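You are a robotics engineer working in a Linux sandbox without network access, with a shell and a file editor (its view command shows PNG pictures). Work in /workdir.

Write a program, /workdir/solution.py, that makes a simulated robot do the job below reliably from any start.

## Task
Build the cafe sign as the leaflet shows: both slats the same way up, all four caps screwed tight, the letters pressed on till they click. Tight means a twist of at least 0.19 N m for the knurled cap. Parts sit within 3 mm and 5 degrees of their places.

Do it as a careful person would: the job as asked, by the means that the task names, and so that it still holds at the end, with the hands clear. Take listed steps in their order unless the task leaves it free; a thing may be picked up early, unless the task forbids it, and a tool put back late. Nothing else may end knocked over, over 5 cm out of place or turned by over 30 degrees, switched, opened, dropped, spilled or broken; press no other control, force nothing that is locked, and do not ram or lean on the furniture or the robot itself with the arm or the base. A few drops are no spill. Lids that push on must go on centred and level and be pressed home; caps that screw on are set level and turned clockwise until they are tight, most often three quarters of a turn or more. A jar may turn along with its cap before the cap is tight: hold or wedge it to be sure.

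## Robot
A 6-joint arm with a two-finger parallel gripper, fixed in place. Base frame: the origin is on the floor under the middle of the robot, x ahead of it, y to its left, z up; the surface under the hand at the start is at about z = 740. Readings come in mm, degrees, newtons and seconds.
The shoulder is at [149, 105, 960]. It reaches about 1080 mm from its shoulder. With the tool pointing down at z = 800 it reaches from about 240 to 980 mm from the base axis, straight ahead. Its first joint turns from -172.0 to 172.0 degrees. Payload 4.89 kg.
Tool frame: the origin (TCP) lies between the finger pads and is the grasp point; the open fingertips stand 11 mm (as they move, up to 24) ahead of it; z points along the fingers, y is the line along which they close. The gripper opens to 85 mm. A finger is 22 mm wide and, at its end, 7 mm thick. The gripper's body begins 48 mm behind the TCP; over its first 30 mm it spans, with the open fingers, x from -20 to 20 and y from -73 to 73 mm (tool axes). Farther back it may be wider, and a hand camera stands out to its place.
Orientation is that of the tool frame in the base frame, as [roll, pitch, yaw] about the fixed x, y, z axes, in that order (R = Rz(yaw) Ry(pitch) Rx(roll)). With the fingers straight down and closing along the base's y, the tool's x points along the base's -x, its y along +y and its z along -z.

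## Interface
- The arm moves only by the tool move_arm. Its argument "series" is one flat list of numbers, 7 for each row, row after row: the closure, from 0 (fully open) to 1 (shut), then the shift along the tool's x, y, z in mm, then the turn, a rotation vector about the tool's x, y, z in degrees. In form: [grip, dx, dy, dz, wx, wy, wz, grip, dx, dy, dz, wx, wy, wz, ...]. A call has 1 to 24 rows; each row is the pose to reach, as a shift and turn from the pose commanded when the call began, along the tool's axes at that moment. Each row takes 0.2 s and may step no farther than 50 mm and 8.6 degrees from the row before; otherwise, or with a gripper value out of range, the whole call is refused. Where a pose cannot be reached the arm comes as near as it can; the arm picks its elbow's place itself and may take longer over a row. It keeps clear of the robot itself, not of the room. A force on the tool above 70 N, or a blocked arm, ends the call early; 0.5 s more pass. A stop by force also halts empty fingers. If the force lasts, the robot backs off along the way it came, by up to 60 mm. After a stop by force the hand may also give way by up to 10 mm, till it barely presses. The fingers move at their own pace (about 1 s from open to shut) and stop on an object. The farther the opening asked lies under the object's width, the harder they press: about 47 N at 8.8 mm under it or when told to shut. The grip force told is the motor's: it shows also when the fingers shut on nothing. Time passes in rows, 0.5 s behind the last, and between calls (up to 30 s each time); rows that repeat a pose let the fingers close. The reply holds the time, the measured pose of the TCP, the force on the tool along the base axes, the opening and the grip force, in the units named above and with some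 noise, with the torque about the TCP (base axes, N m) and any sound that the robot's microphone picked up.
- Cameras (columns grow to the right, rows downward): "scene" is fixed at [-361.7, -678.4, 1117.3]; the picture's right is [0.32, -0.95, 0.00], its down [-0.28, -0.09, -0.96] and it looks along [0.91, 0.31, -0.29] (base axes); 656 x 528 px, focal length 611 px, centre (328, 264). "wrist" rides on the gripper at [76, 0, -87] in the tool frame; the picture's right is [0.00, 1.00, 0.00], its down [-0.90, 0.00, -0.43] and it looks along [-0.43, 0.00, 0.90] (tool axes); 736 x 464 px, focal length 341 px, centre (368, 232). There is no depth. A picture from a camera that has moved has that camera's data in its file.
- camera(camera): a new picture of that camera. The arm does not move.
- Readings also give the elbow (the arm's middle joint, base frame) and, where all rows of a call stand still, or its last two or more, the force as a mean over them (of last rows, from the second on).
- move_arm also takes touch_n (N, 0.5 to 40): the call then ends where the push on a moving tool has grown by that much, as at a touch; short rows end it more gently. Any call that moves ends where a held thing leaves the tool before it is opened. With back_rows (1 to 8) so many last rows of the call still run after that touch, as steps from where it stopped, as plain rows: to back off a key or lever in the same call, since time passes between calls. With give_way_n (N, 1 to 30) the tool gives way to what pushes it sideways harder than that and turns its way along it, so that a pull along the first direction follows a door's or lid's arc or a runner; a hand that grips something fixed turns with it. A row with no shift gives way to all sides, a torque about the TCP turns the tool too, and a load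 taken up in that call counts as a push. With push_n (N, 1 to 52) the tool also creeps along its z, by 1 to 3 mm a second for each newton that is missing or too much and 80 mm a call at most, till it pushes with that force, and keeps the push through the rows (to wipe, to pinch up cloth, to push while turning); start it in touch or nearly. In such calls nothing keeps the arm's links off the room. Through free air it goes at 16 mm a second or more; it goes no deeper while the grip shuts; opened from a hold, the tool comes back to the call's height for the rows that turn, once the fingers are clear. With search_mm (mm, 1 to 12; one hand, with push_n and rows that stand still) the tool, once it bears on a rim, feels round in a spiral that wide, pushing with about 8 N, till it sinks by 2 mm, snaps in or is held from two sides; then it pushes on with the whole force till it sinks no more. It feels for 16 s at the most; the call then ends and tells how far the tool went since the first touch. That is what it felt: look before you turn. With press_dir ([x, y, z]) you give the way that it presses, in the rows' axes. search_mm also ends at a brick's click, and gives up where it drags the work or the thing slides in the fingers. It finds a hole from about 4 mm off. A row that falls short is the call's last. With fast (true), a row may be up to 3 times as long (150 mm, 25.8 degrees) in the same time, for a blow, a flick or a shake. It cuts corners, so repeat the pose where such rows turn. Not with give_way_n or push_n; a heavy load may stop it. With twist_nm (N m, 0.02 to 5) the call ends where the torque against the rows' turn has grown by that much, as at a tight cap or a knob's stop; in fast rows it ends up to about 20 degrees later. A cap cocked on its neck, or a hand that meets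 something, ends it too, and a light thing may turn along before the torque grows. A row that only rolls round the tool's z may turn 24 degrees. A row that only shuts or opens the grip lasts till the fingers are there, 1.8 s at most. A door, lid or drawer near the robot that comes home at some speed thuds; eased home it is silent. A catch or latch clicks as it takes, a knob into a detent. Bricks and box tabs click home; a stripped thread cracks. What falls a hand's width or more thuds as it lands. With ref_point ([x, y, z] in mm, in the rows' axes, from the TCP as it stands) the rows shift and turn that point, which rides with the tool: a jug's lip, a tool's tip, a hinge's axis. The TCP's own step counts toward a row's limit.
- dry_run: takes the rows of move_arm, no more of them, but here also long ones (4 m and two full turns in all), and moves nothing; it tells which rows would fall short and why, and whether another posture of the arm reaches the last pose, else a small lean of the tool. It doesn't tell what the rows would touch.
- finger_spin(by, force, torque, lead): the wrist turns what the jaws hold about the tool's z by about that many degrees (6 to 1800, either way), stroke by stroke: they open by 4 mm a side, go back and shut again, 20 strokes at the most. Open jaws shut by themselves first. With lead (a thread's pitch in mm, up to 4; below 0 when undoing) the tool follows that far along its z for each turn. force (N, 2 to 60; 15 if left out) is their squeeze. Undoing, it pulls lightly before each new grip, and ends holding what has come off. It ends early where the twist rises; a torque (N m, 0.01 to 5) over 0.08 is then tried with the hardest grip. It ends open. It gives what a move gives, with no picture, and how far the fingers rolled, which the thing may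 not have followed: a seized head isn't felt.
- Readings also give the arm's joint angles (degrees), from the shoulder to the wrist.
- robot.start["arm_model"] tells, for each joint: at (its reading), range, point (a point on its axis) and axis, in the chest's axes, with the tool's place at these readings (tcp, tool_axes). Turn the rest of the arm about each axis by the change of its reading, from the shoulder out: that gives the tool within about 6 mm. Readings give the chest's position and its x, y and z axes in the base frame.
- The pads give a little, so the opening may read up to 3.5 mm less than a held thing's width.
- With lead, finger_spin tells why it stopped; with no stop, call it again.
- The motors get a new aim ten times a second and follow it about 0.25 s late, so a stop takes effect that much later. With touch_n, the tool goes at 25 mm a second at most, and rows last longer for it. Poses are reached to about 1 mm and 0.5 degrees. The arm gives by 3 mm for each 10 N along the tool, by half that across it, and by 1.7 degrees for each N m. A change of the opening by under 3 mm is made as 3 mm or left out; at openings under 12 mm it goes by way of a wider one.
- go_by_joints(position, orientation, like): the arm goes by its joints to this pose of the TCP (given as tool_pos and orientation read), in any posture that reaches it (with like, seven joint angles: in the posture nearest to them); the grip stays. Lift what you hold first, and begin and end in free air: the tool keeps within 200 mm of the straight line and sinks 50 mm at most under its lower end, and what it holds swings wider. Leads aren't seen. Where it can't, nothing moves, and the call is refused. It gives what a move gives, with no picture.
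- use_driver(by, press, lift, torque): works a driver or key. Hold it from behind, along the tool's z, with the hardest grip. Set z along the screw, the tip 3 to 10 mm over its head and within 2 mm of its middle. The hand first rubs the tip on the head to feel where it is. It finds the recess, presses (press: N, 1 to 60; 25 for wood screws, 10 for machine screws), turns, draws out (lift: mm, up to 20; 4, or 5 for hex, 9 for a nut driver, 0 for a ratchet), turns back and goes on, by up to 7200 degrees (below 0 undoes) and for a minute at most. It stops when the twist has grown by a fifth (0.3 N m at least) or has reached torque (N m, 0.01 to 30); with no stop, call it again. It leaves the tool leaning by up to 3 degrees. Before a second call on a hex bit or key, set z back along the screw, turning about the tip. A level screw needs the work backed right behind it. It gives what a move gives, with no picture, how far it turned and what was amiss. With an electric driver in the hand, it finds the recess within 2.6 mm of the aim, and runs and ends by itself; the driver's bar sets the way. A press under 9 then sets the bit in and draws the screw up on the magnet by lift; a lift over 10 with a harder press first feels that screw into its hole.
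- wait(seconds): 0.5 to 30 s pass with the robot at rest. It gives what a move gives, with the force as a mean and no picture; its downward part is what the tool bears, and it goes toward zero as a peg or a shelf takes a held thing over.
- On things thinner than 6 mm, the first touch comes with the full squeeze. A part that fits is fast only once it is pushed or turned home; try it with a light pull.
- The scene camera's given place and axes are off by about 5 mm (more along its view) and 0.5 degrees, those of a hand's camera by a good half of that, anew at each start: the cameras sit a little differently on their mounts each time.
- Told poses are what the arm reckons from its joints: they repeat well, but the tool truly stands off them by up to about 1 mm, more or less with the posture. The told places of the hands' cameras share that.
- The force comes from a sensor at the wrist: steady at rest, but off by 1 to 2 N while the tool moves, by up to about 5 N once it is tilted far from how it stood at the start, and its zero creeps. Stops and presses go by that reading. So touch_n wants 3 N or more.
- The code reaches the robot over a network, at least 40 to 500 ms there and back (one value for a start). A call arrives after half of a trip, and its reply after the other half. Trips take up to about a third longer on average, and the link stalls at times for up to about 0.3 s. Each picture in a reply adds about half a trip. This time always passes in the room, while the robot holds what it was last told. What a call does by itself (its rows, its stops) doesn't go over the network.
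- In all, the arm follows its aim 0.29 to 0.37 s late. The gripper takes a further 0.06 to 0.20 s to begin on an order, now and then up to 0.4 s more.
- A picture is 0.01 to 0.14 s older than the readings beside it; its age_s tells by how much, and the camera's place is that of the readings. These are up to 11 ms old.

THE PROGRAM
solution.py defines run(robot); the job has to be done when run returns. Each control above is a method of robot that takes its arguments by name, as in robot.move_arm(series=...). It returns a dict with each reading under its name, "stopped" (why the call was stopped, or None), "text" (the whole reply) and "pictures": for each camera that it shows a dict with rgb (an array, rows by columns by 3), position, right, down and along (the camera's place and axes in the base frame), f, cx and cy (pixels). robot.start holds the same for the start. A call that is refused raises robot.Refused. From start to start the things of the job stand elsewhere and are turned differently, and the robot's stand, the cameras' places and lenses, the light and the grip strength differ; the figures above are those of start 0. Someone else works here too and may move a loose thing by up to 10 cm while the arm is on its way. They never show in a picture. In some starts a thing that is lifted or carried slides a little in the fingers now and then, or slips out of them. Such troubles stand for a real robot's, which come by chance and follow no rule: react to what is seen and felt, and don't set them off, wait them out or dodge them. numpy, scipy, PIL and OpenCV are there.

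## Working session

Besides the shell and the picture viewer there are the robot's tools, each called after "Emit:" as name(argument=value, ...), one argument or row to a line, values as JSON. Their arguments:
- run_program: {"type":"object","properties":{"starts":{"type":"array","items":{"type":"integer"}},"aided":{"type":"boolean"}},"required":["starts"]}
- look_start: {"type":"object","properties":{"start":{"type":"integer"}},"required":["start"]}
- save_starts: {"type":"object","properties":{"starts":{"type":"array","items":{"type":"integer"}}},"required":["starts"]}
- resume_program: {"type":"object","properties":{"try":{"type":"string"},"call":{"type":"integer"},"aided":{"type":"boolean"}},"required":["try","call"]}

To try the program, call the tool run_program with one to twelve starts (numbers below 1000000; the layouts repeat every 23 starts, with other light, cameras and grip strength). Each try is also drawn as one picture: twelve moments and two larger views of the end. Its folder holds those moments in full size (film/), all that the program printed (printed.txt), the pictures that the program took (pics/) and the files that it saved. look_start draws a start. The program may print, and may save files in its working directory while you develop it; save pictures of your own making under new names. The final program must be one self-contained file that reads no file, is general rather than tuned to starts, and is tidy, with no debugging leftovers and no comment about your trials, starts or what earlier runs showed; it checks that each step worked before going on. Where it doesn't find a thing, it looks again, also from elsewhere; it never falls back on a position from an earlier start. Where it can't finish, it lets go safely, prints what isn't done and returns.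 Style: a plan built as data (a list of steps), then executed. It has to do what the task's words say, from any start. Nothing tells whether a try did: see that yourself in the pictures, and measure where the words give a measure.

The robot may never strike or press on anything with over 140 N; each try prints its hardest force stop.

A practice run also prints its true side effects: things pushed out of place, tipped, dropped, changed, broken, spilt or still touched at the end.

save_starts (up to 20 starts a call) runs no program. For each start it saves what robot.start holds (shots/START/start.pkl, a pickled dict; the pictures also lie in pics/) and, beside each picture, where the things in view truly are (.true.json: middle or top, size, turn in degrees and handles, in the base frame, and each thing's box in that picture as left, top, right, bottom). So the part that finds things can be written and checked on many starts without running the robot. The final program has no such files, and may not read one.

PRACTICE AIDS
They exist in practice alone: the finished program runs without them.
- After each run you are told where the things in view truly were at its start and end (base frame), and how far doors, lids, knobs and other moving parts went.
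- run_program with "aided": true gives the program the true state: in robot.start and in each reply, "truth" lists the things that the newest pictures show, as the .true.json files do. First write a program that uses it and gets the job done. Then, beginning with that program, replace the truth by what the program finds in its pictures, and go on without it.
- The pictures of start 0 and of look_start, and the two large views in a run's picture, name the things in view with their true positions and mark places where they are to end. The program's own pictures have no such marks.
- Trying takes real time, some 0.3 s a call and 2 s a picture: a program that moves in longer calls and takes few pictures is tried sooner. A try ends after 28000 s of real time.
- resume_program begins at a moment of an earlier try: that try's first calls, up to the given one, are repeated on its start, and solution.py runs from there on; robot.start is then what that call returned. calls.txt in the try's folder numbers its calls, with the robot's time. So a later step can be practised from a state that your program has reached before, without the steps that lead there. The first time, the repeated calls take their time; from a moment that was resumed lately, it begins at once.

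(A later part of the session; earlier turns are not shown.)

```bash
cd /workdir && wc -l src/*.py && cat build.sh && cat src/d_build.py
```

```text
  471 src/a_core.py
  299 src/a_see.py
  143 src/b_arm.py
  299 src/c_bench.py
  588 src/d_build.py
 1800 total
#!/bin/bash
# build.sh [final]
cd /workdir
if [ "$1" = final ]; then cat src/a_core.py src/a_see.py src/b_arm.py src/c_bench.py src/d_build.py | grep -v '#DBG' > solution.py
else cat src/a_core.py src/a_see.py src/b_arm.py src/c_bench.py src/d_build.py dev/dbg.py $1 > solution.py; fi
cat src/a_core.py src/a_see.py src/b_arm.py src/c_bench.py src/d_build.py dev/dbg.py > dev/full.py
python3 -c "exec(open('solution.py').read()); make_plan()" && wc -l solution.py


# ---------------------------------------------------------------- handling the parts

PLAY, SQUEEZE = 10.0, 12.0
CAP_TORQUE = 0.28


@dataclass
class Grasp:
    """The hand's pose in the frame of a part, the part's width there, and its side that is to end up on top.

    In a flush grasp the fingertips come down on whatever the part lies on.
    A direct grasp lets the part go on to its seat; after any other it is set down and taken anew.
    """
    hand: np.ndarray
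    width: float
    up: np.ndarray
    cost: float
    flush: bool
    direct: bool = False

    @property
    def opening(self):
        """The opening to come in with. It is narrow for the slats, which lie close together."""
        return self.width + (PLAY if self.width < 50 else PLAY / 2)


def slat_pinches(slat):
    """Pinches across a slat, square to it; and upright ones, if one of its long edges is propped up."""
    roll = np.degrees(np.arctan2(-slat.pose[2, 1], slat.pose[2, 2]))
    for angle, floor in [(0, -11), (0, -5), (0, 1)] + [(roll, 1)] * int(abs(roll) > 8):
        _, width, height = np.ptp(apply(turn(x=-angle), slat.shape.corners), axis=0)
        for x, yaw in grid([*spread(40, 20), -80, 80, -120, 120], [0, 180]):
            pinch = shift(x, 0, slat.shape.height / 2) @ turn(x=angle) @ flat(0, 0, (slat.shape.height - height) / 2, yaw)
            yield pinch, width, floor, 3 * abs(x) + 40 * (floor + 11)


def pinches(part):
    """Where a part can be pinched: a frame closing along its y, the width, how low the tips may go, a cost."""
    shape, middle = part.shape, part.shape.height / 2
    if not shape.small:
        return slat_pinches(part)
    if shape.round:
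        across = [(flat(0, 0, middle, yaw), 2 * shape.radius, 3, 0) for yaw in range(0, 360, 10)]
    else:
        across = [(flat(-7 if shape is LETTERS["F"] else 0, 0, middle, yaw), 40, 3, 0) for yaw in (0, 180)]
        across += [(flat(0, y, middle, yaw), 32, 3, 150)
                   for y, yaw in grid([12] if shape is LETTERS["F"] else [12, -12], [90, -90])]
    solid = 0 if shape.round or shape is LETTERS["A"] else -7
    return across + [(shift(solid, 0, middle) @ turn(x=side), shape.height, 3, 200) for side in (90, -90)]


def turns_left(shape, up):
    """How many quarter turns a part with this side on top is from upright. An F stands on its stem's side only."""
    if up[2] > 0.5:
        return 0
    if up[2] < -0.5 and shape.small:
        return 2
    return 1 if shape.small and (shape is not LETTERS["F"] or up[0] > 0.5) else np.inf


def grasps(part):
    """The ways to take a part so that the hand stays above ground both here and where it is set down."""
    shape, top = part.shape, part.pose[2, :3]
    for pinch, width, floor, cost in pinches(part):
        ups = [up for up in (*pinch[:3, [0, 2]].T, *-pinch[:3, [0, 2]].T) if turns_left(shape, up) < 3]
        reach, points = tip_reach(width), hand_points(width)
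        for angle in np.arange(0, 360, 7.5):
            aimed = pinch @ turn(y=angle) @ shift(z=max(8, shape.height / 2 - floor) - reach)
            for up in ups if aimed[:3, 2] @ top < -0.49 else ():
                hand, leans = aimed, np.degrees(np.arccos(np.clip(-np.array([top, up]) @ aimed[:3, 2], -1, 1)))
                for way in (top, up) if shape.small else (up,):
                    lack = (shape.corners @ way).min() + floor - (apply(hand, points) @ way).min()
                    hand = shift(*way * max(0, lack)) @ hand
                x, y, z = apply(inv(hand), pinch[:3, 3])
                if leans[1] < 61 and abs(x) < 10 and abs(y) < 2 and z < reach + 6:
                    effort = 4 * leans.sum() + 10 * max(0, z - reach) + 1000 * turns_left(shape, up)
                    yield Grasp(hand, width, up, cost + effort, abs(floor) < 2)


class Builder(Bench):
    """The actions that the plan is made of. Each raises Setback unless it has seen or felt its result."""

    def __init__(self, robot):
        super().__init__(robot)
        self.seat = self.grasp = self.taken_from = None
        self.misses = []

    def strain(self, hand, opening, part=None):
        """How awkward it is to bring the open hand down to this pose; infinite if it can't be done."""
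        if not all(self.arm.reaches(shift(z=z) @ hand) for z in (0, 90)):
            return np.inf
        room = self.clearances(hand, opening, part)
        if room.min() < 0.5:
            return np.inf
        misses = sum(norm((hand - miss)[:3, 3]) < 12 and abs(hand[:3, 1] @ miss[:3, 1]) > 0.9 for miss in self.misses)
        return abs(self.arm.posture(hand)[1]) / 2 + 3 * (np.maximum(10 - room, 0) ** 2).sum() + 400 * misses

    def plan_grasp(self, part, seat):
        """The best grasp of a part that is meant for this seat, or None."""
        arm, chosen = self.arm, None
        for grasp in sorted(grasps(part), key=lambda grasp: grasp.cost):
            if chosen and grasp.cost > chosen.cost:
                break
            there, shape = seat.on(self.board) @ grasp.hand, part.shape
            if shape.small:
                grasp.direct = part.standing and lean_of(there) < 1 and (shape.round or arm.reaches(there))
            else:
                grasp.direct = grasp.up[2] > 0.999 and abs(grasp.hand[0, 3]) < 60 and arm.reaches(there)
            grasp.cost += self.strain(part.pose @ grasp.hand, grasp.opening, part)
            grasp.cost += abs(arm.posture(there)[1]) / 4 * (not shape.round) if grasp.direct else 600
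            if grasp.cost < (chosen.cost if chosen else np.inf):
                chosen = grasp
        return chosen

    def look_closely(self, guess, grasp):
        """What lies where a part is thought to be, seen from just above its grasp; or None."""
        self.arm.opening, hand = grasp.opening, guess.pose @ grasp.hand
        backed = [hand @ shift(x, 0, -80) for x in (-30, 0)]
        view = self.look(next(filter(self.arm.reaches, backed), backed[-1]))
        slats = [thing for thing in self.loose if not thing.shape.small]
        self.loose.remove(guess)
        self.note_small(view)
        for slat in () if guess.shape.small else slats:
            self.note_slat([view], slat.shape, slat.pose)
        there = [thing for thing in self.loose if norm(thing.place - guess.place) < 12]
        log(' approach', guess.shape.name, guess.place, lean_of(hand), [(t.shape.name, t.place - guess.place, t.support) for t in there]); draw(view, there, 'approach')  #DBG
        return there[-1] if there else None

    def drag_clear(self, part):
        """Lays the fingertips on a small part and draws it toward free room. Gives it as it lies then, or None."""
        arm, opening = self.arm, 14
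        top = apply(part.pose, part.shape.corners)[:, 2].max()
        hands = [flat(*part.middle[:2], top - 3 + tip_reach(opening), yaw) @ HAND_DOWN for yaw in range(0, 360, 15)]
        hand = min(hands, key=lambda hand: self.strain(hand, opening, part))
        if self.strain(hand, opening, part) == np.inf:
            return None
        ways = at_height(circle(35, count=24), 0)
        room = sum(np.min([thing.distance(part.middle + share * ways) for thing in self.covers()], 0).clip(max=50)
                   for share in (0.3, 0.6, 1))
        way = ways[np.argmax(room - norm(part.middle + ways - arm.shoulder, axis=1) / 5)]
        arm.opening = opening
        self.travel(shift(z=15) @ hand)
        if not arm.slide(-30 * UP, 2, touch_n=4):
            arm.slide(way, 5, push_n=5, touch_n=15)
        log(' drag', part.middle, way, arm.pose[:3, 3], arm.reply['force'])  #DBG
        arm.slide(20 * UP)
        return self.examine(part.shape, part.middle + way)

    def choose(self, seat, examined):
        """The likeliest of the things that may be this seat's part, a fallen one first, and its grasp if it has one."""
        guesses = [thing for thing in self.loose if thing.shape is seat.shape] or [
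            thing for thing in self.loose if thing.shape.tone is seat.shape.tone is ORANGE and thing.blur > 0.8]

        def rank(guess, grasp):
            return not grasp, guess is not examined, guess.standing, (grasp.cost if grasp else 0) - 300 * guess.support

        choices = [(guess, self.plan_grasp(guess, seat)) for guess in guesses]
        return min(choices, key=lambda choice: rank(*choice), default=(None, None))

    def approach(self, seat):
        """Finds a part for the seat and makes sure of it from close by. Gives it with its grasp."""
        shape, views, hunted, examined = seat.shape, None, False, None
        for _ in range(16):
            guess, grasp = self.choose(seat, examined)
            if not guess and not views:
                views = self.survey()
            elif not guess:
                if hunted or not shape.small:
                    break
                hunted, examined = True, self.hunt(shape, views, self.board[:3, 3], np.inf)
            elif shape.small and guess is not examined and (shape in self.tumbled or not grasp):
                self.loose.remove(guess)
                examined = self.examine(shape, guess.middle) or self.look_round(shape, guess.place)
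            elif shape.small and not grasp:
                self.loose.remove(guess)
                examined = self.drag_clear(guess)
            elif not grasp:
                self.make_room(guess)
            elif guess is examined:
                return guess, grasp
            elif not (part := self.look_closely(guess, grasp)):
                self.look_round(shape, guess.place)
                self.tumbled.add(shape)
            elif part.shape is shape and (grasp := self.plan_grasp(part, seat)):
                return part, grasp
        raise Setback(f"no {shape.name} was found where the hand can take it")

    def grips(self, width):
        return -4 < self.arm.width - width < 2.5 and self.arm.reply["grasp_force"] > 5

    def pick_up(self, part, grasp):
        arm, hand = self.arm, part.pose @ grasp.hand
        above = shift(z=apply(part.pose, part.shape.corners)[:, 2].max() + 6 - apply(hand, hand_points(grasp.width))[:, 2].min()) @ hand
        arm.opening = grasp.opening
        self.travel(above)
        arm.settle(above, 0.7, 0.7)
        self.misses.append(hand)
        touched = not arm.slide(hand[:3, 3] - arm.pose[:3, 3], 4, touch_n=6)
        if touched and arm.pose[2, 3] > hand[2, 3] + 3:
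            raise Setback(f"the fingers met something beside the {part.shape.name}")
        if grasp.flush and not touched:
            arm.slide(-6 * UP, 1.5, rest=1, touch_n=4)
        arm.set_opening(grasp.width - SQUEEZE)
        view = self.look()
        seen = fit([view], part.shape, part.pose, reaches=WIDE) if grasp.direct else Thing(part.shape, arm.pose @ inv(grasp.hand))
        log(' gripped', lean_of(hand), arm.width, arm.reply['grasp_force'], twist_of(inv(part.pose) @ seen.pose)[[0, 1, 5]], seen.support, arm.posture(arm.pose)); draw(view, [seen], 'grip')  #DBG
        if not self.grips(grasp.width) or seen.support < 0.35:
            raise Setback(f"the fingers did not get the {part.shape.name}")
        self.misses.pop()
        self.loose.remove(part)
        self.held = Thing(part.shape, inv(arm.pose) @ seen.pose, seen.support)
        self.grasp, self.taken_from = grasp, seen.pose

    def let_go(self):
        self.held = None
        self.arm.set_opening(min(85, self.arm.width + PLAY + 1))

    def free_place(self, seat):
        """A pose on the table for the held part, clear of all else, from which it is easy to take it again."""
        arm, shape = self.arm, self.held.shape
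        stance = turn(*swing(self.grasp.up, UP)) @ shift(z=-shape.height / 2)
        stance = shift(z=-apply(stance, shape.corners)[:, 2].min()) @ stance
        spots, turns = self.table_spots(430, 830), max(1, turns_left(shape, self.grasp.up))
        room = np.min([thing.distance(spots) for thing in self.obstacles()], 0)
        for spot in spots[np.argsort(norm(spots - arm.pose[:3, 3], axis=1) - 20 * np.minimum(room, 70))[:120:4]]:
            choices = []
            for yaw in range(0, 360, 30):
                part = Thing(shape, flat(*spot, yaw) @ stance)
                strain = self.strain(part.pose @ self.grasp.hand, self.grasp.opening)
                if strain < 150 and (grasp := self.plan_grasp(part, seat)) and turns_left(shape, grasp.up) < turns:
                    choices.append((strain + grasp.cost, part.pose))
            if choices:
                return min(choices, key=lambda choice: choice[0])[1]
        return self.taken_from

    def rack_place(self):
        """Where the held slat lay at first, whichever way round takes the least turning."""
        home = self.homes[self.held.shape]
        places = [place for place in (home, home @ turn(z=180)) if self.arm.reaches(place @ inv(self.held.pose))]
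        return max(places, key=lambda place: place[:3, 0] @ self.in_hand()[0].pose[:3, 0], default=self.taken_from)

    def set_down(self, seat):
        """Puts a small part on a free spot within easy reach, and a slat back on the rack."""
        arm, held = self.arm, self.held
        place = self.free_place(seat) if held.shape.small else self.rack_place()
        self.carry(shift(z=16) @ place @ inv(held.pose))
        arm.slide(-19 * UP, 2, touch_n=4)
        log(' set down', twist_of(inv(place) @ arm.pose @ held.pose), place[:3, 3], lean_of(arm.pose))  #DBG
        self.let_go()
        self.loose.append(Thing(held.shape, place, 1.0, 1.0))

    def carry(self, hand):
        """Takes the held part to where the hand has this pose. A slat is turned well clear of the leaflet."""
        arm, stops = self.arm, [hand]
        if not self.held.shape.small and norm(twist_of(inv(arm.pose) @ hand)[3:]) > 15:
            bearing, distance = arm.polar(self.board[:3, 3])
            place = arm.at_polar(bearing, min(distance, max(600, distance - 90)), CRUISE)
            stops = [shift(*place - pose[:3, 3]) @ pose for pose in (arm.pose, hand)] + stops
        self.travel(*stops)

    def fetch(self, seat):
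        """Takes a part for the seat. One that can't go there as it lies is first put down better."""
        self.seat = seat
        for _ in range(7):
            if seat.shape in self.tumbled and not seat.shape.small:
                self.view_board()
            part, grasp = self.approach(seat)
            self.pick_up(part, grasp)
            if grasp.direct:
< truncated lines 286-305 >
... whether the board is still there. A slat hides most of the board."""
        self.track_held(view)
        if self.held.shape.small:
            return self.track_board(view)
        before = self.board
        there = self.track_board(view, (0, 3, 0, 0, 0, 1)) and norm(twist_of(inv(before) @ self.board)) < 3
        self.board = before
        return there

    def over_stud(self, seat):
        """A heading for the hand over a stud from which the camera sees both edges of that corner."""
        outward = np.degrees(np.arctan2(np.sign(seat.y), np.sign(seat.x)))
        hands = {aside: seat.on(self.board, 25) @ turn(z=outward + 180 + aside) @ HAND_DOWN for aside in spread(90, 45)}
        return hands[min(hands, key=lambda aside: abs(self.arm.posture(hands[aside])[1]) + 0.7 * abs(aside))]

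    def line_up(self, seat, nudge):
        """Holds the part just above the tips of its studs or pins, as the camera sees both."""
        arm, shape, spin = self.arm, seat.shape, np.eye(4)
        for _ in range(3):
            if shape.round:
                spin = turn(z=yaw_of(inv(self.board) @ self.over_stud(seat) @ self.held.pose))
            hover = seat.on(self.board, seat.perch + 14) @ spin @ inv(self.held.pose)
            if not arm.reaches(hover, 3):
                raise Setback(f"the seat of the {shape.name} is out of reach")
            self.carry(hover)
            view = self.look()
            if self.track_both(view):
                break
            if not shape.small:
                raise Setback("the board has been moved")
            self.view_board()
        else:
            raise Setback("the board keeps moving")
        board = self.board
        if shape.tone is ORANGE:
            covers = [thing for thing in self.on_board() if thing.shape.small] + self.in_hand()
            slat = fit([view], WHITE_SLAT, WHITE_SEAT.on(board), (3, 3, 0.3, 0, 0, 1), covers)
            log(' print', twist_of(inv(WHITE_SEAT.on(board)) @ slat.pose), slat.support)  #DBG
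            board = slat.pose @ inv(WHITE_SEAT.on(np.eye(4))) if slat.support > 0.5 else board
        if shape is SPACER: st = fit([view], STUD, seat.on(board), (2, 2, 0, 0, 0, 0), self.in_hand()); log(' stud', (inv(arm.pose) @ st.pose)[:2, 3] - (inv(arm.pose) @ seat.on(board))[:2, 3], st.support)  #DBG
        hand = seat.on(board, seat.perch + 4) @ flat(*nudge) @ spin @ inv(self.held.pose)
        arm.settle(hand, 0.35, 0.7 if shape.small else 0.2)
        log(' lined', twist_of(inv(seat.on(board) @ spin) @ arm.pose @ self.held.pose), arm.posture(arm.pose))  #DBG

    def offset(self, seat):
        """How far the held part is from its seat, along the board's axes."""
        return (inv(seat.on(self.board)) @ self.arm.pose @ self.held.pose)[:3, 3]

    def insert(self, seat):
        """Lowers the held part on to its seat, feeling for the studs or pins if it lands on them."""
        arm = self.arm
        for nudge in ((0, 0, 0, 0), (0.8, 0, 0, 0), (-0.8, 0, 0, 0), (0, 0.6, 0, 0.3), (0, -0.6, 0, -0.3)):
            self.line_up(seat, nudge)
            arm.slide((seat.rest - 2.5 - self.offset(seat)[2]) * UP, 1.8, touch_n=4)
            for searched in (False, True):
                there = self.track_both(self.look())
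                *aside, gap = self.offset(seat)
                log(' gap', gap, aside, there, arm.reply['force'], arm.reply['wrist_torque'])  #DBG
                astray = norm(aside) > 6 or not (there or any(nudge))
                if astray and (seat.shape.small or not searched):
                    break
                if -5 < gap < min(seat.rest + 3, (seat.rest + seat.perch) / 2):
                    return
                if not searched:
                    arm.follow([arm.pose] * 2, push_n=6, search_mm=2.5)
        raise Setback(f"the {seat.shape.name} does not go down on to its seat")

    def push_till_click(self, forces):
        for force in forces:
            if "snap" not in self.arm.sounds:
                self.arm.follow([self.arm.pose] * 5, push_n=force)
                log(' push', force, self.arm.pose[:3, 3], self.arm.reply['force'])  #DBG
        self.arm.follow([self.arm.pose] * 3, push_n=2)
        return "snap" in self.arm.sounds

    def mount(self, seat):
        """Brings a part to its seat and makes sure that it stays there."""
        if seat not in self.fitted:
            self.draw_board_near()
            self.fetch(seat)
            self.arm.sounds = ""
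            self.insert(seat)
            if seat.shape.tone is ORANGE:
                self.push_till_click((18, 32))
            self.let_go()
            self.fitted.append(seat)
        if not self.sits(self.view_board(), seat, seat.rest * (seat.shape is CAP)):
            self.fitted.remove(seat)
            self.tumbled.add(seat.shape)
            self.look_round(seat.shape, seat.on(self.board)[:3, 3])
            raise Setback(f"the {seat.shape.name} is not seen in its place")

    def hand_over(self, hand):
        """Brings the open hand to a pose over a fitted part, with a last look at the board on the way."""
        relative = inv(self.board) @ hand
        if not self.track_board(self.look(shift(z=8) @ hand)):
            self.view_board()
            raise Setback("the board has been moved")
        self.arm.settle(self.board @ relative, 0.3, 0.6)

    def press_home(self, seat):
        """Presses on a letter with the fingertips, unless it has clicked already."""
        arm = self.arm
        if "snap" in arm.sounds:
            return
        hands = [seat.on(self.board, 22) @ grasp.hand for grasp in grasps(Thing(seat.shape, np.eye(4))) if grasp.cost < 1]
        arm.opening = 24
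        self.hand_over(min(hands, key=lambda hand: abs(arm.posture(hand)[1])))
        arm.slide(-14 * UP, 2, touch_n=4)
        if not self.push_till_click((30, 42, 52, 52)):
            raise Setback(f"the {seat.shape.name} did not click")

    def tighten(self, seat):
        """Runs a cap down its thread in long turns of the wrist, then tries it with the full twist."""
        arm, width = self.arm, 2 * CAP.radius
        hand = seat.on(self.board, 25 + tip_reach(width)) @ HAND_DOWN
        arm.opening = width + PLAY
        self.hand_over(hand @ turn(z=arm.posture(hand)[1] - 162))
        if not arm.slide(-21 * UP, 4, touch_n=6):
            raise Setback("the fingers met something beside the cap")
        for _ in range(8):
            arm.set_opening(width - 5)
            if not self.grips(width):
                raise Setback("the fingers did not get the cap")
            free = arm.roll(324, twist_nm=0.2, push_n=4)
            log(' stroke', free, arm.pose[:3, 3], arm.posture(arm.pose)[1], arm.reply['force'], arm.reply['wrist_torque'], arm.width, arm.reply['grasp_force'])  #DBG
            if not free:
                break
            arm.set_opening(width + PLAY)
            arm.roll(-324)
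        for _ in range(2):
            arm.note(self.robot.finger_spin(by=720, force=15, torque=CAP_TORQUE, lead=1.0))
            log(' spin', arm.pose[:3, 3], arm.reply.get('fingers rolled'), arm.reply.get('strokes'))  #DBG
            if "torque asked" in (arm.reply["stopped"] or ""):
                break
        else:
            raise Setback("the cap does not get tight")
        self.let_go()
        if not self.sits(self.view_board(), seat):
            raise Setback("the cap is not seen down on the slat")

    def out_of_reach(self, board):
        """By how much each stud lies too far off for an upright hand above it."""
        return np.array([12 - self.arm.posture(board @ shift(x, y, CRUISE) @ HAND_DOWN)[0] for x, y, _ in STUDS])

    def plan_pull(self, wedged):
        """The stud and the pull on it that bring the board near, or off a wedged part, and run it into nothing."""
        choices = []
        for stud in apply(self.board, STUDS[self.out_of_reach(self.board) < 75]):
            (bearing, distance), lever = self.arm.polar(stud), stud - self.board[:3, 3]
            for aside, length in grid(spread(165 if wedged else 60, 15), [15, 30]):
                pull = turn(z=bearing + aside)[:3, 0] * -length
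                spin = np.degrees(np.cross(lever, pull)[2] / (lever @ lever + 150 ** 2))
                board = flat(*stud + pull, spin) @ shift(*-stud) @ self.board
                before, after = (apply(pose, BOARD.rim.points + 17 * UP) for pose in (self.board, board))
                cost = norm(np.maximum(self.out_of_reach(board) + 6, 0)) + 0.1 * length + 0.02 * distance
                if wedged:
                    cost += Thing(BOARD, self.board).distance(wedged.place) - Thing(BOARD, board).distance(wedged.place)
                for thing in self.loose + self.racks + self.leaflet:
                    margin = min(20 if thing.shape.small else 15, thing.distance(before).min() - 1)
                    cost += (thing.distance(after).min() < margin) * (10 if thing.shape.small else 100)
                choices.append((cost, stud, pull))
        if not choices:
            raise Setback("the board is out of reach")
        return min(choices, key=lambda choice: choice[0])[1:]

    def pull_board(self, wedged=None):
        arm, (stud, pull) = self.arm, self.plan_pull(wedged)
        tips = flat(*stud[:2], 46 if self.fitted else 34, arm.polar(stud)[0])
        hands = [tips @ turn(y=-lean) @ HAND_DOWN @ shift(z=-tip_reach(0)) for lean in (0, 12, 24)]
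        hand = next((hand for hand in hands if arm.reaches(shift(z=45) @ hand)), hands[-1])
        log(' pull', self.out_of_reach(self.board), stud, pull, tilt_of(hand))  #DBG
        arm.opening = 2 * CAP.radius + PLAY
        self.travel(shift(z=24) @ hand)
        arm.settle(shift(z=24) @ hand, 0.7, 1.0)
        if arm.slide(-24 * UP, 4, touch_n=6):
            arm.set_opening(0)
            arm.slide(pull, 5, rest=1, touch_n=30)
            self.let_go()
        self.note_small(self.view_board())

    def make_room(self, slat):
        """Draws the board off a slat that lies on the table too close to it for a finger to get in."""
        wedged = slat.place[2] < 5 and Thing(BOARD, self.board).distance(slat.place) < 60
        if wedged:
            self.pull_board(slat)
            self.look_round(slat.shape, slat.place)
        else:
            self.loose.remove(slat)

    def draw_board_near(self):
        """Draws the board in by its studs, no farther than an upright hand needs to reach them all."""
        for _ in range(12):
            if self.out_of_reach(self.board).max() <= 0:
                return
            self.pull_board()
        raise Setback("the board does not come within reach")

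    def face_board(self):
        """Chooses the sign's top, the board being the same both ways: the slats need not be turned far."""
        self.view_board()
        ways = [turn(z=self.arm.polar(self.board[:3, 3])[0] - 90)] + [t.pose for t in self.loose if not t.shape.small]
        if sum(way[:3, 0] @ self.board[:3, 0] for way in ways) < 0:
            self.board = self.board @ turn(z=180)

    def inspect(self):
        self.arm.opening = 85
        view = self.view_board()
        amiss = [seat.shape.name for seat in self.fitted
                 if seat.shape is not SPACER and not self.sits(view, seat)]
        if amiss:
            raise Setback(f"not seen in place: {', '.join(amiss)}")

    def recover(self):
        """Empties the hand safely and lifts it clear. Looks for a part that has fallen out of it."""
        arm = self.arm
        arm.note(self.robot.wait(seconds=1.0))
        fallen = self.held and not self.grips(self.grasp.width)
        if self.seat and self.seat not in self.fitted:
            self.tumbled.add(self.seat.shape)
        if self.held and not fallen:
            self.set_down(self.seat)
        else:
            self.let_go()
        arm.slide(max(0.0, CRUISE - arm.pose[2, 3]) * UP)
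        if fallen:
            self.look_for_fallen(self.seat, arm.pose[:3, 3])

    def look_for_fallen(self, seat, place):
        """Finds a part that the hand lost at this place. It may have dropped on to its very seat."""
        if norm(place[:2] - seat.on(self.board)[:2, 3]) < 50 and self.view_part(self.view_board(), seat, seat.rest)[1]:
            self.fitted.append(seat)
        else:
            self.look_round(seat.shape, place)

    def withdraw(self):
        bearing, distance = self.arm.polar(self.arm.pose[:3, 3])
        self.travel(self.arm.above(self.arm.at_polar(bearing, min(distance, 550), 0), SURVEY_HEIGHT), height=LOOKOUT)


# ---------------------------------------------------------------- the plan

@dataclass
class Step:
    goal: str
    action: Callable
    arguments: tuple = ()


def make_plan():
    corners = {f"{row} {side}": (x, y) for row, y in (("upper", STUD_Y), ("lower", -STUD_Y))
               for side, x in (("left", -STUD_X), ("right", STUD_X))}
    plan = [Step("find the board and the parts", Builder.survey),
            Step("calibrate the wrist camera", Builder.calibrate_camera),
            Step("gauge the height of the table", Builder.gauge_table),
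            Step("choose the top of the sign", Builder.face_board),
            Step("have all studs within reach", Builder.draw_board_near)]
    for corner, (x, y) in corners.items():
        plan.append(Step(f"put a spacer on the {corner} stud", Builder.mount, (Seat(SPACER, x, y, 18, 34),)))
    plan += [Step("lay the white slat on the upper studs", Builder.mount, (WHITE_SEAT,)),
             Step("lay the teal slat on the lower studs", Builder.mount, (TEAL_SEAT,))]
    for corner, (x, y) in corners.items():
        seat = Seat(CAP, x, y, 43, 9, 3.4)
        plan += [Step(f"set a cap on the {corner} stud", Builder.mount, (seat,)),
                 Step(f"screw the {corner} cap tight", Builder.tighten, (seat,))]
    for name, x in LETTER_X.items():
        seat = Seat(LETTERS[name], x, STUD_Y, 43, 6, 1.2)
        plan += [Step(f"set the letter {name} on its pins", Builder.mount, (seat,)),
                 Step(f"press the letter {name} till it clicks", Builder.press_home, (seat,))]
    return plan + [Step("check the finished sign", Builder.inspect)]


def attempt(builder, action, *arguments):
    """Runs an action and tells whether it worked."""
    try:
        action(builder, *arguments)
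        return True
    except (Setback, builder.robot.Refused) as trouble:
        print(f"Setback: {trouble}")
        return False


def carry_out(builder, step, tries=5):
    for _ in range(tries):
        log('STEP', step.goal)  #DBG
        if attempt(builder, step.action, *step.arguments):
            return True
        any(attempt(builder, Builder.recover) for _ in range(3))
    return False


def run(robot):
    robot = Spy(robot)  #DBG
    builder, plan = Builder(robot), make_plan()
    while plan and carry_out(builder, plan[0]):
        plan.pop(0)
    attempt(builder, Builder.withdraw)
    print("Not done: " + "; ".join(step.goal for step in plan) if plan else "The sign is built.")
```

```bash
cd /workdir && cat src/c_bench.py
```

```text
# ---------------------------------------------------------------- what is on the bench

CRUISE, LOOKOUT, SURVEY_HEIGHT = 100.0, 160.0, 305.0
CAMERA_IN_TOOL = np.array([76.4, 0.0, -87.4])
STUDS = grid([-STUD_X, STUD_X], [-STUD_Y, STUD_Y], [BOARD.height])


@dataclass(frozen=True)
class Seat:
    """A part's place on the board.

    The part rests `perch` above it on the tips of its studs or pins, and `rest` above it once it
    is on them but not yet fastened.
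    """
    shape: Prism
    x: float
    y: float
    z: float
    perch: float
    rest: float = 0.0

    def on(self, board, gap=0.0):
        return board @ shift(self.x, self.y, self.z + gap)


WHITE_SEAT, TEAL_SEAT = Seat(WHITE_SLAT, 0, STUD_Y, 38, 14), Seat(TEAL_SLAT, 0, -STUD_Y, 38, 14)


class Bench:
    """Looks at the bench and keeps track of what lies where."""

    def __init__(self, robot):
        self.robot, self.arm = robot, Arm(robot)
        told = View(robot.start["pictures"]["wrist"]).told
        self.camera, self.gain = shift(*CAMERA_IN_TOOL @ self.arm.pose[:3, :3].T @ told[:3, :3]), 1.0
        self.board = self.table = self.held = None
        self.loose, self.fitted, self.leaflet, self.racks = [], [], [], []
        self.surveys, self.poor_spots, self.tumbled, self.homes = 0, [], set(), {}

    def travel(self, *stops, height=CRUISE):
        """Moves the hand over the stops to the last one, by a detour if the leaflet stands in the way."""
        arm, points = self.arm, hand_points(85)[::3]
        height = max(height, CRUISE + max(lean_of(pose) for pose in (arm.pose, *stops)) - 30)
        for inward in (0, 60, 120, 180, 240):
            via = [shift(*turn(z=arm.polar(pose[:3, 3])[0])[:3, 0] * -inward) @ pose for pose in (arm.pose, *stops)]
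            rows = arm.path([*via, stops[-1]], height)
            room = [min((thing.distance(apply(row, points)).min() for thing in self.leaflet), default=99)
                    for row in (arm.pose, *rows)]
            if min(room) >= min(20, room[0] - 2, room[-1] - 2):
                break
        if inward: log(' detour', inward, min(room), room[0], room[-1])  #DBG
        if not arm.follow(rows):
            raise Setback(f"the arm was stopped on its way ({arm.reply['stopped'] or 'out of reach'})")

    def look(self, pose=None, height=CRUISE):
        """A picture from the wrist, taken at rest, here or with the hand at the given pose."""
        if pose is not None:
            self.travel(pose, height=height)
        self.arm.note(self.robot.wait(seconds=0.5))
        picture = self.robot.camera(camera="wrist")["pictures"]["wrist"]
        keep(picture, self)  #DBG
        return View(picture, self.camera, self.gain, self.arm.pose, self.arm.width)

    def in_hand(self):
        return [Thing(self.held.shape, self.arm.pose @ self.held.pose)] if self.held else []

    def on_board(self):
        return ([Thing(STUD, self.board @ shift(*stud)) for stud in STUDS]
                + [Thing(seat.shape, seat.on(self.board)) for seat in self.fitted])

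    def obstacles(self):
        return [Thing(BOARD, self.board), *self.on_board(), *self.loose, *self.leaflet, *self.racks]

    def covers(self):
        """The things that hide what is behind them, as far as they were seen clearly."""
        return [thing for thing in self.obstacles() if thing.shape is not RACK and (
            thing.support > 0.8 or not (thing.shape.small and thing.standing))] + self.in_hand()

    def clearances(self, hand, opening, part=None):
        """How near the hand at this pose comes to the table and to each thing but the part."""
        points = apply(hand, hand_points(opening))
        others = [thing for thing in self.obstacles() if thing is not part and not (
            thing.shape is RACK and part and thing.distance(part.place) < part.shape.radius + 10)]
        return np.array([5 * points[:, 2].min(), *(thing.distance(points).min() for thing in others)])

    def circle_round(self, place):
        """Close views of a place from as many sides as the arm gets to."""
        arm, poses = self.arm, []
        arm.opening = 85
        for heading in arm.polar(place)[0] + spread(135, 15):
            hands = (flat(*place[:2], CRUISE + place[2] / 2, heading) @ shift(-back) @ HAND_DOWN for back in (45, 100, 155, 210))
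            poses += islice((hand for hand in hands if arm.reaches(hand) and self.clearances(hand, 85).min() > 20), 1)
        picks = np.unique(np.linspace(0, len(poses) - 1, 4).round().astype(int)) if poses else ()
        return [self.look(poses[i]) for i in picks]

    def table_spots(self, nearest, farthest):
        """Points that are surely on the table, since they lie among the things that were found on it."""
        points = lattice(self.board[:3, 3], 800, 20).reshape(-1, 3)
        distance = norm(points[:, :2] - self.arm.shoulder[:2], axis=1)
        return points[(self.table.find_simplex(points[:, :2]) >= 0) & (nearest < distance) & (distance < farthest)]

    def note(self, part, sure=False):
        """Notes a small part, in place of what older or poorer views showed there."""
        rivals = [old for old in self.loose if old.shape.small
                  and old.distance(part.middle) < (1 if sure and old.shape is not part.shape else 6)]
        if sure or all(part.blur < max(old.blur, 1.0) and part.support > old.support - 0.15 for old in rivals):
            self.loose = [old for old in self.loose if old not in rivals] + [part]

    def note_small(self, view):
        for part in find_small(view, [thing for thing in self.covers() if not (thing.shape.small and thing.standing)]):
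            self.note(part)

    def note_slats(self, views, centre, half):
        """Notes the slats that are still loose, on their rack or off it."""
        for seat in (TEAL_SEAT, WHITE_SEAT):
            for level in () if seat in self.fitted else (RACK.height, 0.0):
                pose = spot_large(views, seat.shape, centre, half, level, self.leaflet)
                if pose is not None and self.note_slat(views, seat.shape, pose):
                    break

    def note_slat(self, views, shape, pose):
        slat = fit_large(views, shape, pose, TUMBLING if shape in self.tumbled else SLIDING)
        log(' slat', shape.name, twist_of(slat.pose), slat.support)  #DBG
        if slat.support > 0.55:
            slat.pose = shift(z=max(0, -apply(slat.pose, shape.corners)[:, 2].min())) @ slat.pose
            self.loose = [old for old in self.loose if old.shape is not shape] + [slat]
            if shape not in self.homes or shape not in self.tumbled:
                self.homes[shape] = slat.pose
        return slat.support > 0.55

    def examine(self, shape, place):
        """Looks from all sides for a small part that may lie any way up, and at what it may have knocked aside.

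        Notes the part and gives it, or None.
        """
        views = self.circle_round(place)
        if not views:
            return None
        for thing in self.loose:
            if thing.shape.small and thing.standing and thing.distance(place) < 60:
                seen = fit(views, thing.shape, thing.pose, reaches=(12, *WIDE))
                thing.pose, thing.support = (seen if seen.support > 0.7 else thing).pose, seen.support
        part = find_fallen(views, shape, place, self.covers())
        log(' examine', shape.name, place, part and (part.middle, part.pose[2, :3], part.support)); [draw(v, [part], 'fallen', (), k - len(views) + 1) for k, v in enumerate(views) if part]  #DBG
        if part is None:
            return None
        if shape is SPACER and part.pose[:3, 2] @ (self.arm.shoulder - part.middle) < 0:
            part.pose = part.pose @ shift(z=shape.height) @ turn(x=180)
        if tilt_of(part.pose) < 8 and part.place[2] < 2:
            part.pose = flat(*part.middle[:2], 0, yaw_of(part.pose))
            part = part if shape.round else reread_letter(views, part)
        self.note(part, sure=True)
        return part

    def hunt(self, shape, views, place, radius):
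        """Searches for a lost small part: where its colour shows unexplained, then where it would not show."""
        blobs = [top for view in views for shapes, top in find_blobs(view, self.covers())
                 if shape in shapes and norm(top - view.eye) < 1.7 * view.eye[2]]
        blobs = [top for top in blobs if sum(25 < norm(top - other) < 90 for other in blobs) < 2]
        hidden = [place * [1, 1, 0], *apply(self.board, grid([-125, 0, 125], [-45, 45], [30]))]
        seen = []
        for spot in (spot for spots in (blobs, hidden) for spot in sorted(spots, key=lambda spot: norm(spot - place))):
            if norm((spot - place)[:2]) < radius and all(norm((spot - old)[:2]) > 35 for old in seen):
                seen.append(spot)
                if (part := self.examine(shape, spot)) and part.shape is shape:
                    return part
        return None

    def look_round(self, shape, place):
        """Notes what lies round a place from which a part has gone. Gives that part if a close search found it."""
        arm, (bearing, distance) = self.arm, self.arm.polar(place)
        arm.opening = 85
        view = self.look(arm.above(arm.at_polar(bearing, distance - 60, 0), SURVEY_HEIGHT))
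        self.note_slats([view], place, 400)
        part = self.hunt(shape, [view], place, 250) if shape.small and shape in self.tumbled else None
        self.note_small(view)
        return part

    def survey(self):
        """Looks over the bench from two rings of places, which differ from one survey to the next. Gives the views."""
        arm, scene = self.arm, View(self.robot.start["pictures"]["scene"])
        middle = arm.polar(scene.on_level(scene.centre, 0)[0] if self.board is None else self.board[:3, 3])[0]
        aside, ahead = [(0, 0), (14, 60), (-14, -60)][self.surveys % 3]
        way = 1 if arm.polar(arm.pose[:3, 3])[0] < middle else -1
        self.surveys, arm.opening = self.surveys + 1, 85
        views = [self.look(arm.above(arm.at_polar(middle + aside + way * bearing, 450 + ahead, 0), SURVEY_HEIGHT), SURVEY_HEIGHT)
                 for bearing in spread(45, 45)]
        if self.table is None:
            balance = TABLE_COLOUR / np.median(views[1].rgb[views[1].free > 0], 0)
            self.gain *= balance
            for view in views:
                view.rgb *= balance
        centre = self.spot_board(views, arm.at_polar(middle, 650, 0), 750)
        middle = middle if centre is None else arm.polar(centre[:3, 3])[0]
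        places = [arm.at_polar(middle + aside - way * bearing, 750 + ahead, 0) for bearing in spread(48, 24)]
        views += [self.look(arm.above(place, SURVEY_HEIGHT)) for place in places if wood_share(views, place) > 0.5]
        board = self.spot_board(views, arm.at_polar(middle, 650, 0), 750)
        if board is None:
            raise Setback("the board is not to be seen")
        self.board, self.loose = board, []
        self.leaflet = find_leaflet(views, board[:3, 3]) or self.leaflet
        self.note_slats(views, board[:3, 3], 650)
        for view in views:
            self.note_small(view)
        if self.table is None:
            self.racks = racks_under([slat for slat in self.loose if slat.place[2] > 8])
            sure = [thing for thing in self.obstacles() if thing.support > 0.8 and thing.shape is not LEAFLET]
            self.table = Delaunay(np.vstack([apply(thing.pose, thing.shape.corners)[:, :2] for thing in sure]))
        log('survey', len(views), twist_of(board), [(t.shape.name, *t.place[:2].round().tolist(), round(t.support, 2)) for t in self.loose])  #DBG
        return views

    def calibrate_camera(self):
        """Looks at one bare spot of the table from all sides."""
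        spots = self.table_spots(430, 740)
        room = np.min([np.minimum(thing.distance(spots) * (4 if thing.shape.small else 1), 260)
                       for thing in self.obstacles() + self.poor_spots], 0)
        room[np.min([thing.distance(spots) for thing in self.leaflet], 0, initial=999) < 180] = 0
        spot = spots[room.argmax()]
        self.poor_spots.append(Thing(CAP, shift(*spot)))
        frame = flat(*spot, self.arm.polar(spot)[0])
        self.travel(frame @ flat(0, 0, SURVEY_HEIGHT, 60) @ HAND_DOWN, height=0)
        views = [self.look(frame @ turn(*lean) @ flat(0, 0, distance, roll) @ HAND_DOWN) for *lean, roll, distance in (
            (0, 0, 135, 120), (25, 0, 60, 150), (0, 0, 0, 100), (0, -25, 0, 150),
            (0, 20, 0, 150), (-25, 0, -60, 150), (0, 0, -135, 120))]
        self.camera, level = calibrate(views, self.camera, spot, self.obstacles())
        self.arm.raise_table(level)
        bare = [rgb[seen] for rgb, seen in (view.colours(lattice(spot, 120, 5), self.obstacles()) for view in views)]
        self.gain *= TABLE_COLOUR / np.median(np.vstack(bare), 0)

    def gauge_table(self):
        """Refines the table's level by how large the board looks."""
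        self.view_board(RISING)
        log(' gauge', self.board[2, 3])  #DBG
        self.arm.raise_table(self.board[2, 3])
        self.board[2, 3] = 0

    def spot_board(self, views, centre, half):
        """The board's pose, found anew by its colour or by that of the white slat on it; or None."""
        seat = WHITE_SEAT if WHITE_SEAT in self.fitted else Seat(BOARD, 0, 0, 0, 0)
        pose = spot_large(views, seat.shape, centre, half, seat.z, self.leaflet + self.in_hand())
        if pose is None:
            return None
        pose = fit_large(views, seat.shape, pose, covers=self.in_hand()).pose
        if self.board is not None and pose[:3, 0] @ self.board[:3, 0] < 0:
            pose = pose @ turn(z=180)
        return pose @ inv(seat.on(np.eye(4)))

    def track_board(self, view, slack=SLIDING, least=0.5):
        """Corrects the board's pose, and tells whether it is still about where it was."""
        slats = [Thing(seat.shape, seat.on(np.eye(4))) for seat in self.fitted if not seat.shape.small]
        sign = Stack([Thing(BOARD, np.eye(4)), *slats])
        held = [Thing(thing.shape, thing.pose @ shift(y=y)) for thing in self.in_hand() for y in (-3, 3)]
        seen = fit([view], sign, self.board, slack, self.on_board() + held + self.loose, (7, 4, 3))
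        log(' board', twist_of(inv(self.board) @ seen.pose)[[0, 1, 5]], seen.support); draw(view, [Thing(m.shape, seen.pose @ m.pose) for m in sign.members], 'board', self.on_board() + self.in_hand())  #DBG
        if seen.support > least:
            self.board = seen.pose
        return seen.support > least

    def view_board(self, slack=SLIDING):
        """Looks across the whole board, after searching for it if it has been moved."""
        arm = self.arm
        for least in (0.8, 0.5):
            poses = [self.board @ turn(z=yaw) @ shift(x, 0, LOOKOUT) @ HAND_DOWN
                     for x in (0, -30, 30, -60, 60, -100, 100, -150, 150) for yaw in (90, -90)]
            poses = [pose for pose in poses if arm.reaches(pose) and abs(arm.posture(pose)[1]) < 115]
            if poses:
                view = self.look(min(poses[:2], key=lambda pose: norm(pose - self.board @ shift(z=LOOKOUT))
                                     + abs(arm.attitude(pose)[0] - arm.attitude(arm.pose)[0]) / 20))
                if self.track_board(view, slack, least):
                    return view
            view = self.look(arm.above(self.board[:3, 3], SURVEY_HEIGHT))
            board = self.spot_board([view], self.board[:3, 3], 400)
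            if board is not None:
                self.board = board
            elif not self.held:
                self.survey()
        raise Setback("the board is not where it was")

    def view_part(self, view, seat, gap):
        """The part at a seat as this view shows it, and whether it sits there as it should."""
        shape, pose = seat.shape, seat.on(self.board, gap)
        covers = [thing for thing in self.on_board() if norm(thing.place - seat.on(self.board)[:3, 3]) > 1]
        part = fit([view], shape, pose, (3, 3, 0, 0, 0, 3) if shape.small else (3, 3, 5, 1, 3, 3), covers, WIDE)
        off = twist_of(inv(pose) @ part.pose)
        log(' check', shape.name, off, part.support); draw(view, [part], 'check', covers)  #DBG
        return part, part.support > 0.58 and norm(off[:3]) < 2.8 and all(abs(off[3:]) < (4, 1.2, 4))

    def sits(self, view, seat, gap=0.0):
        """Whether the part sits at its seat. Where this view leaves a doubt, two closer ones decide."""
        if self.view_part(view, seat, gap)[1]:
            return True
        self.arm.opening = 85
        for roll in (45, -45):
            view = self.look(self.arm.above(seat.on(self.board)[:3, 3], CRUISE + 20) @ turn(z=roll))
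            if self.track_board(view) and self.view_part(view, seat, gap)[1]:
                return True
        return False
```

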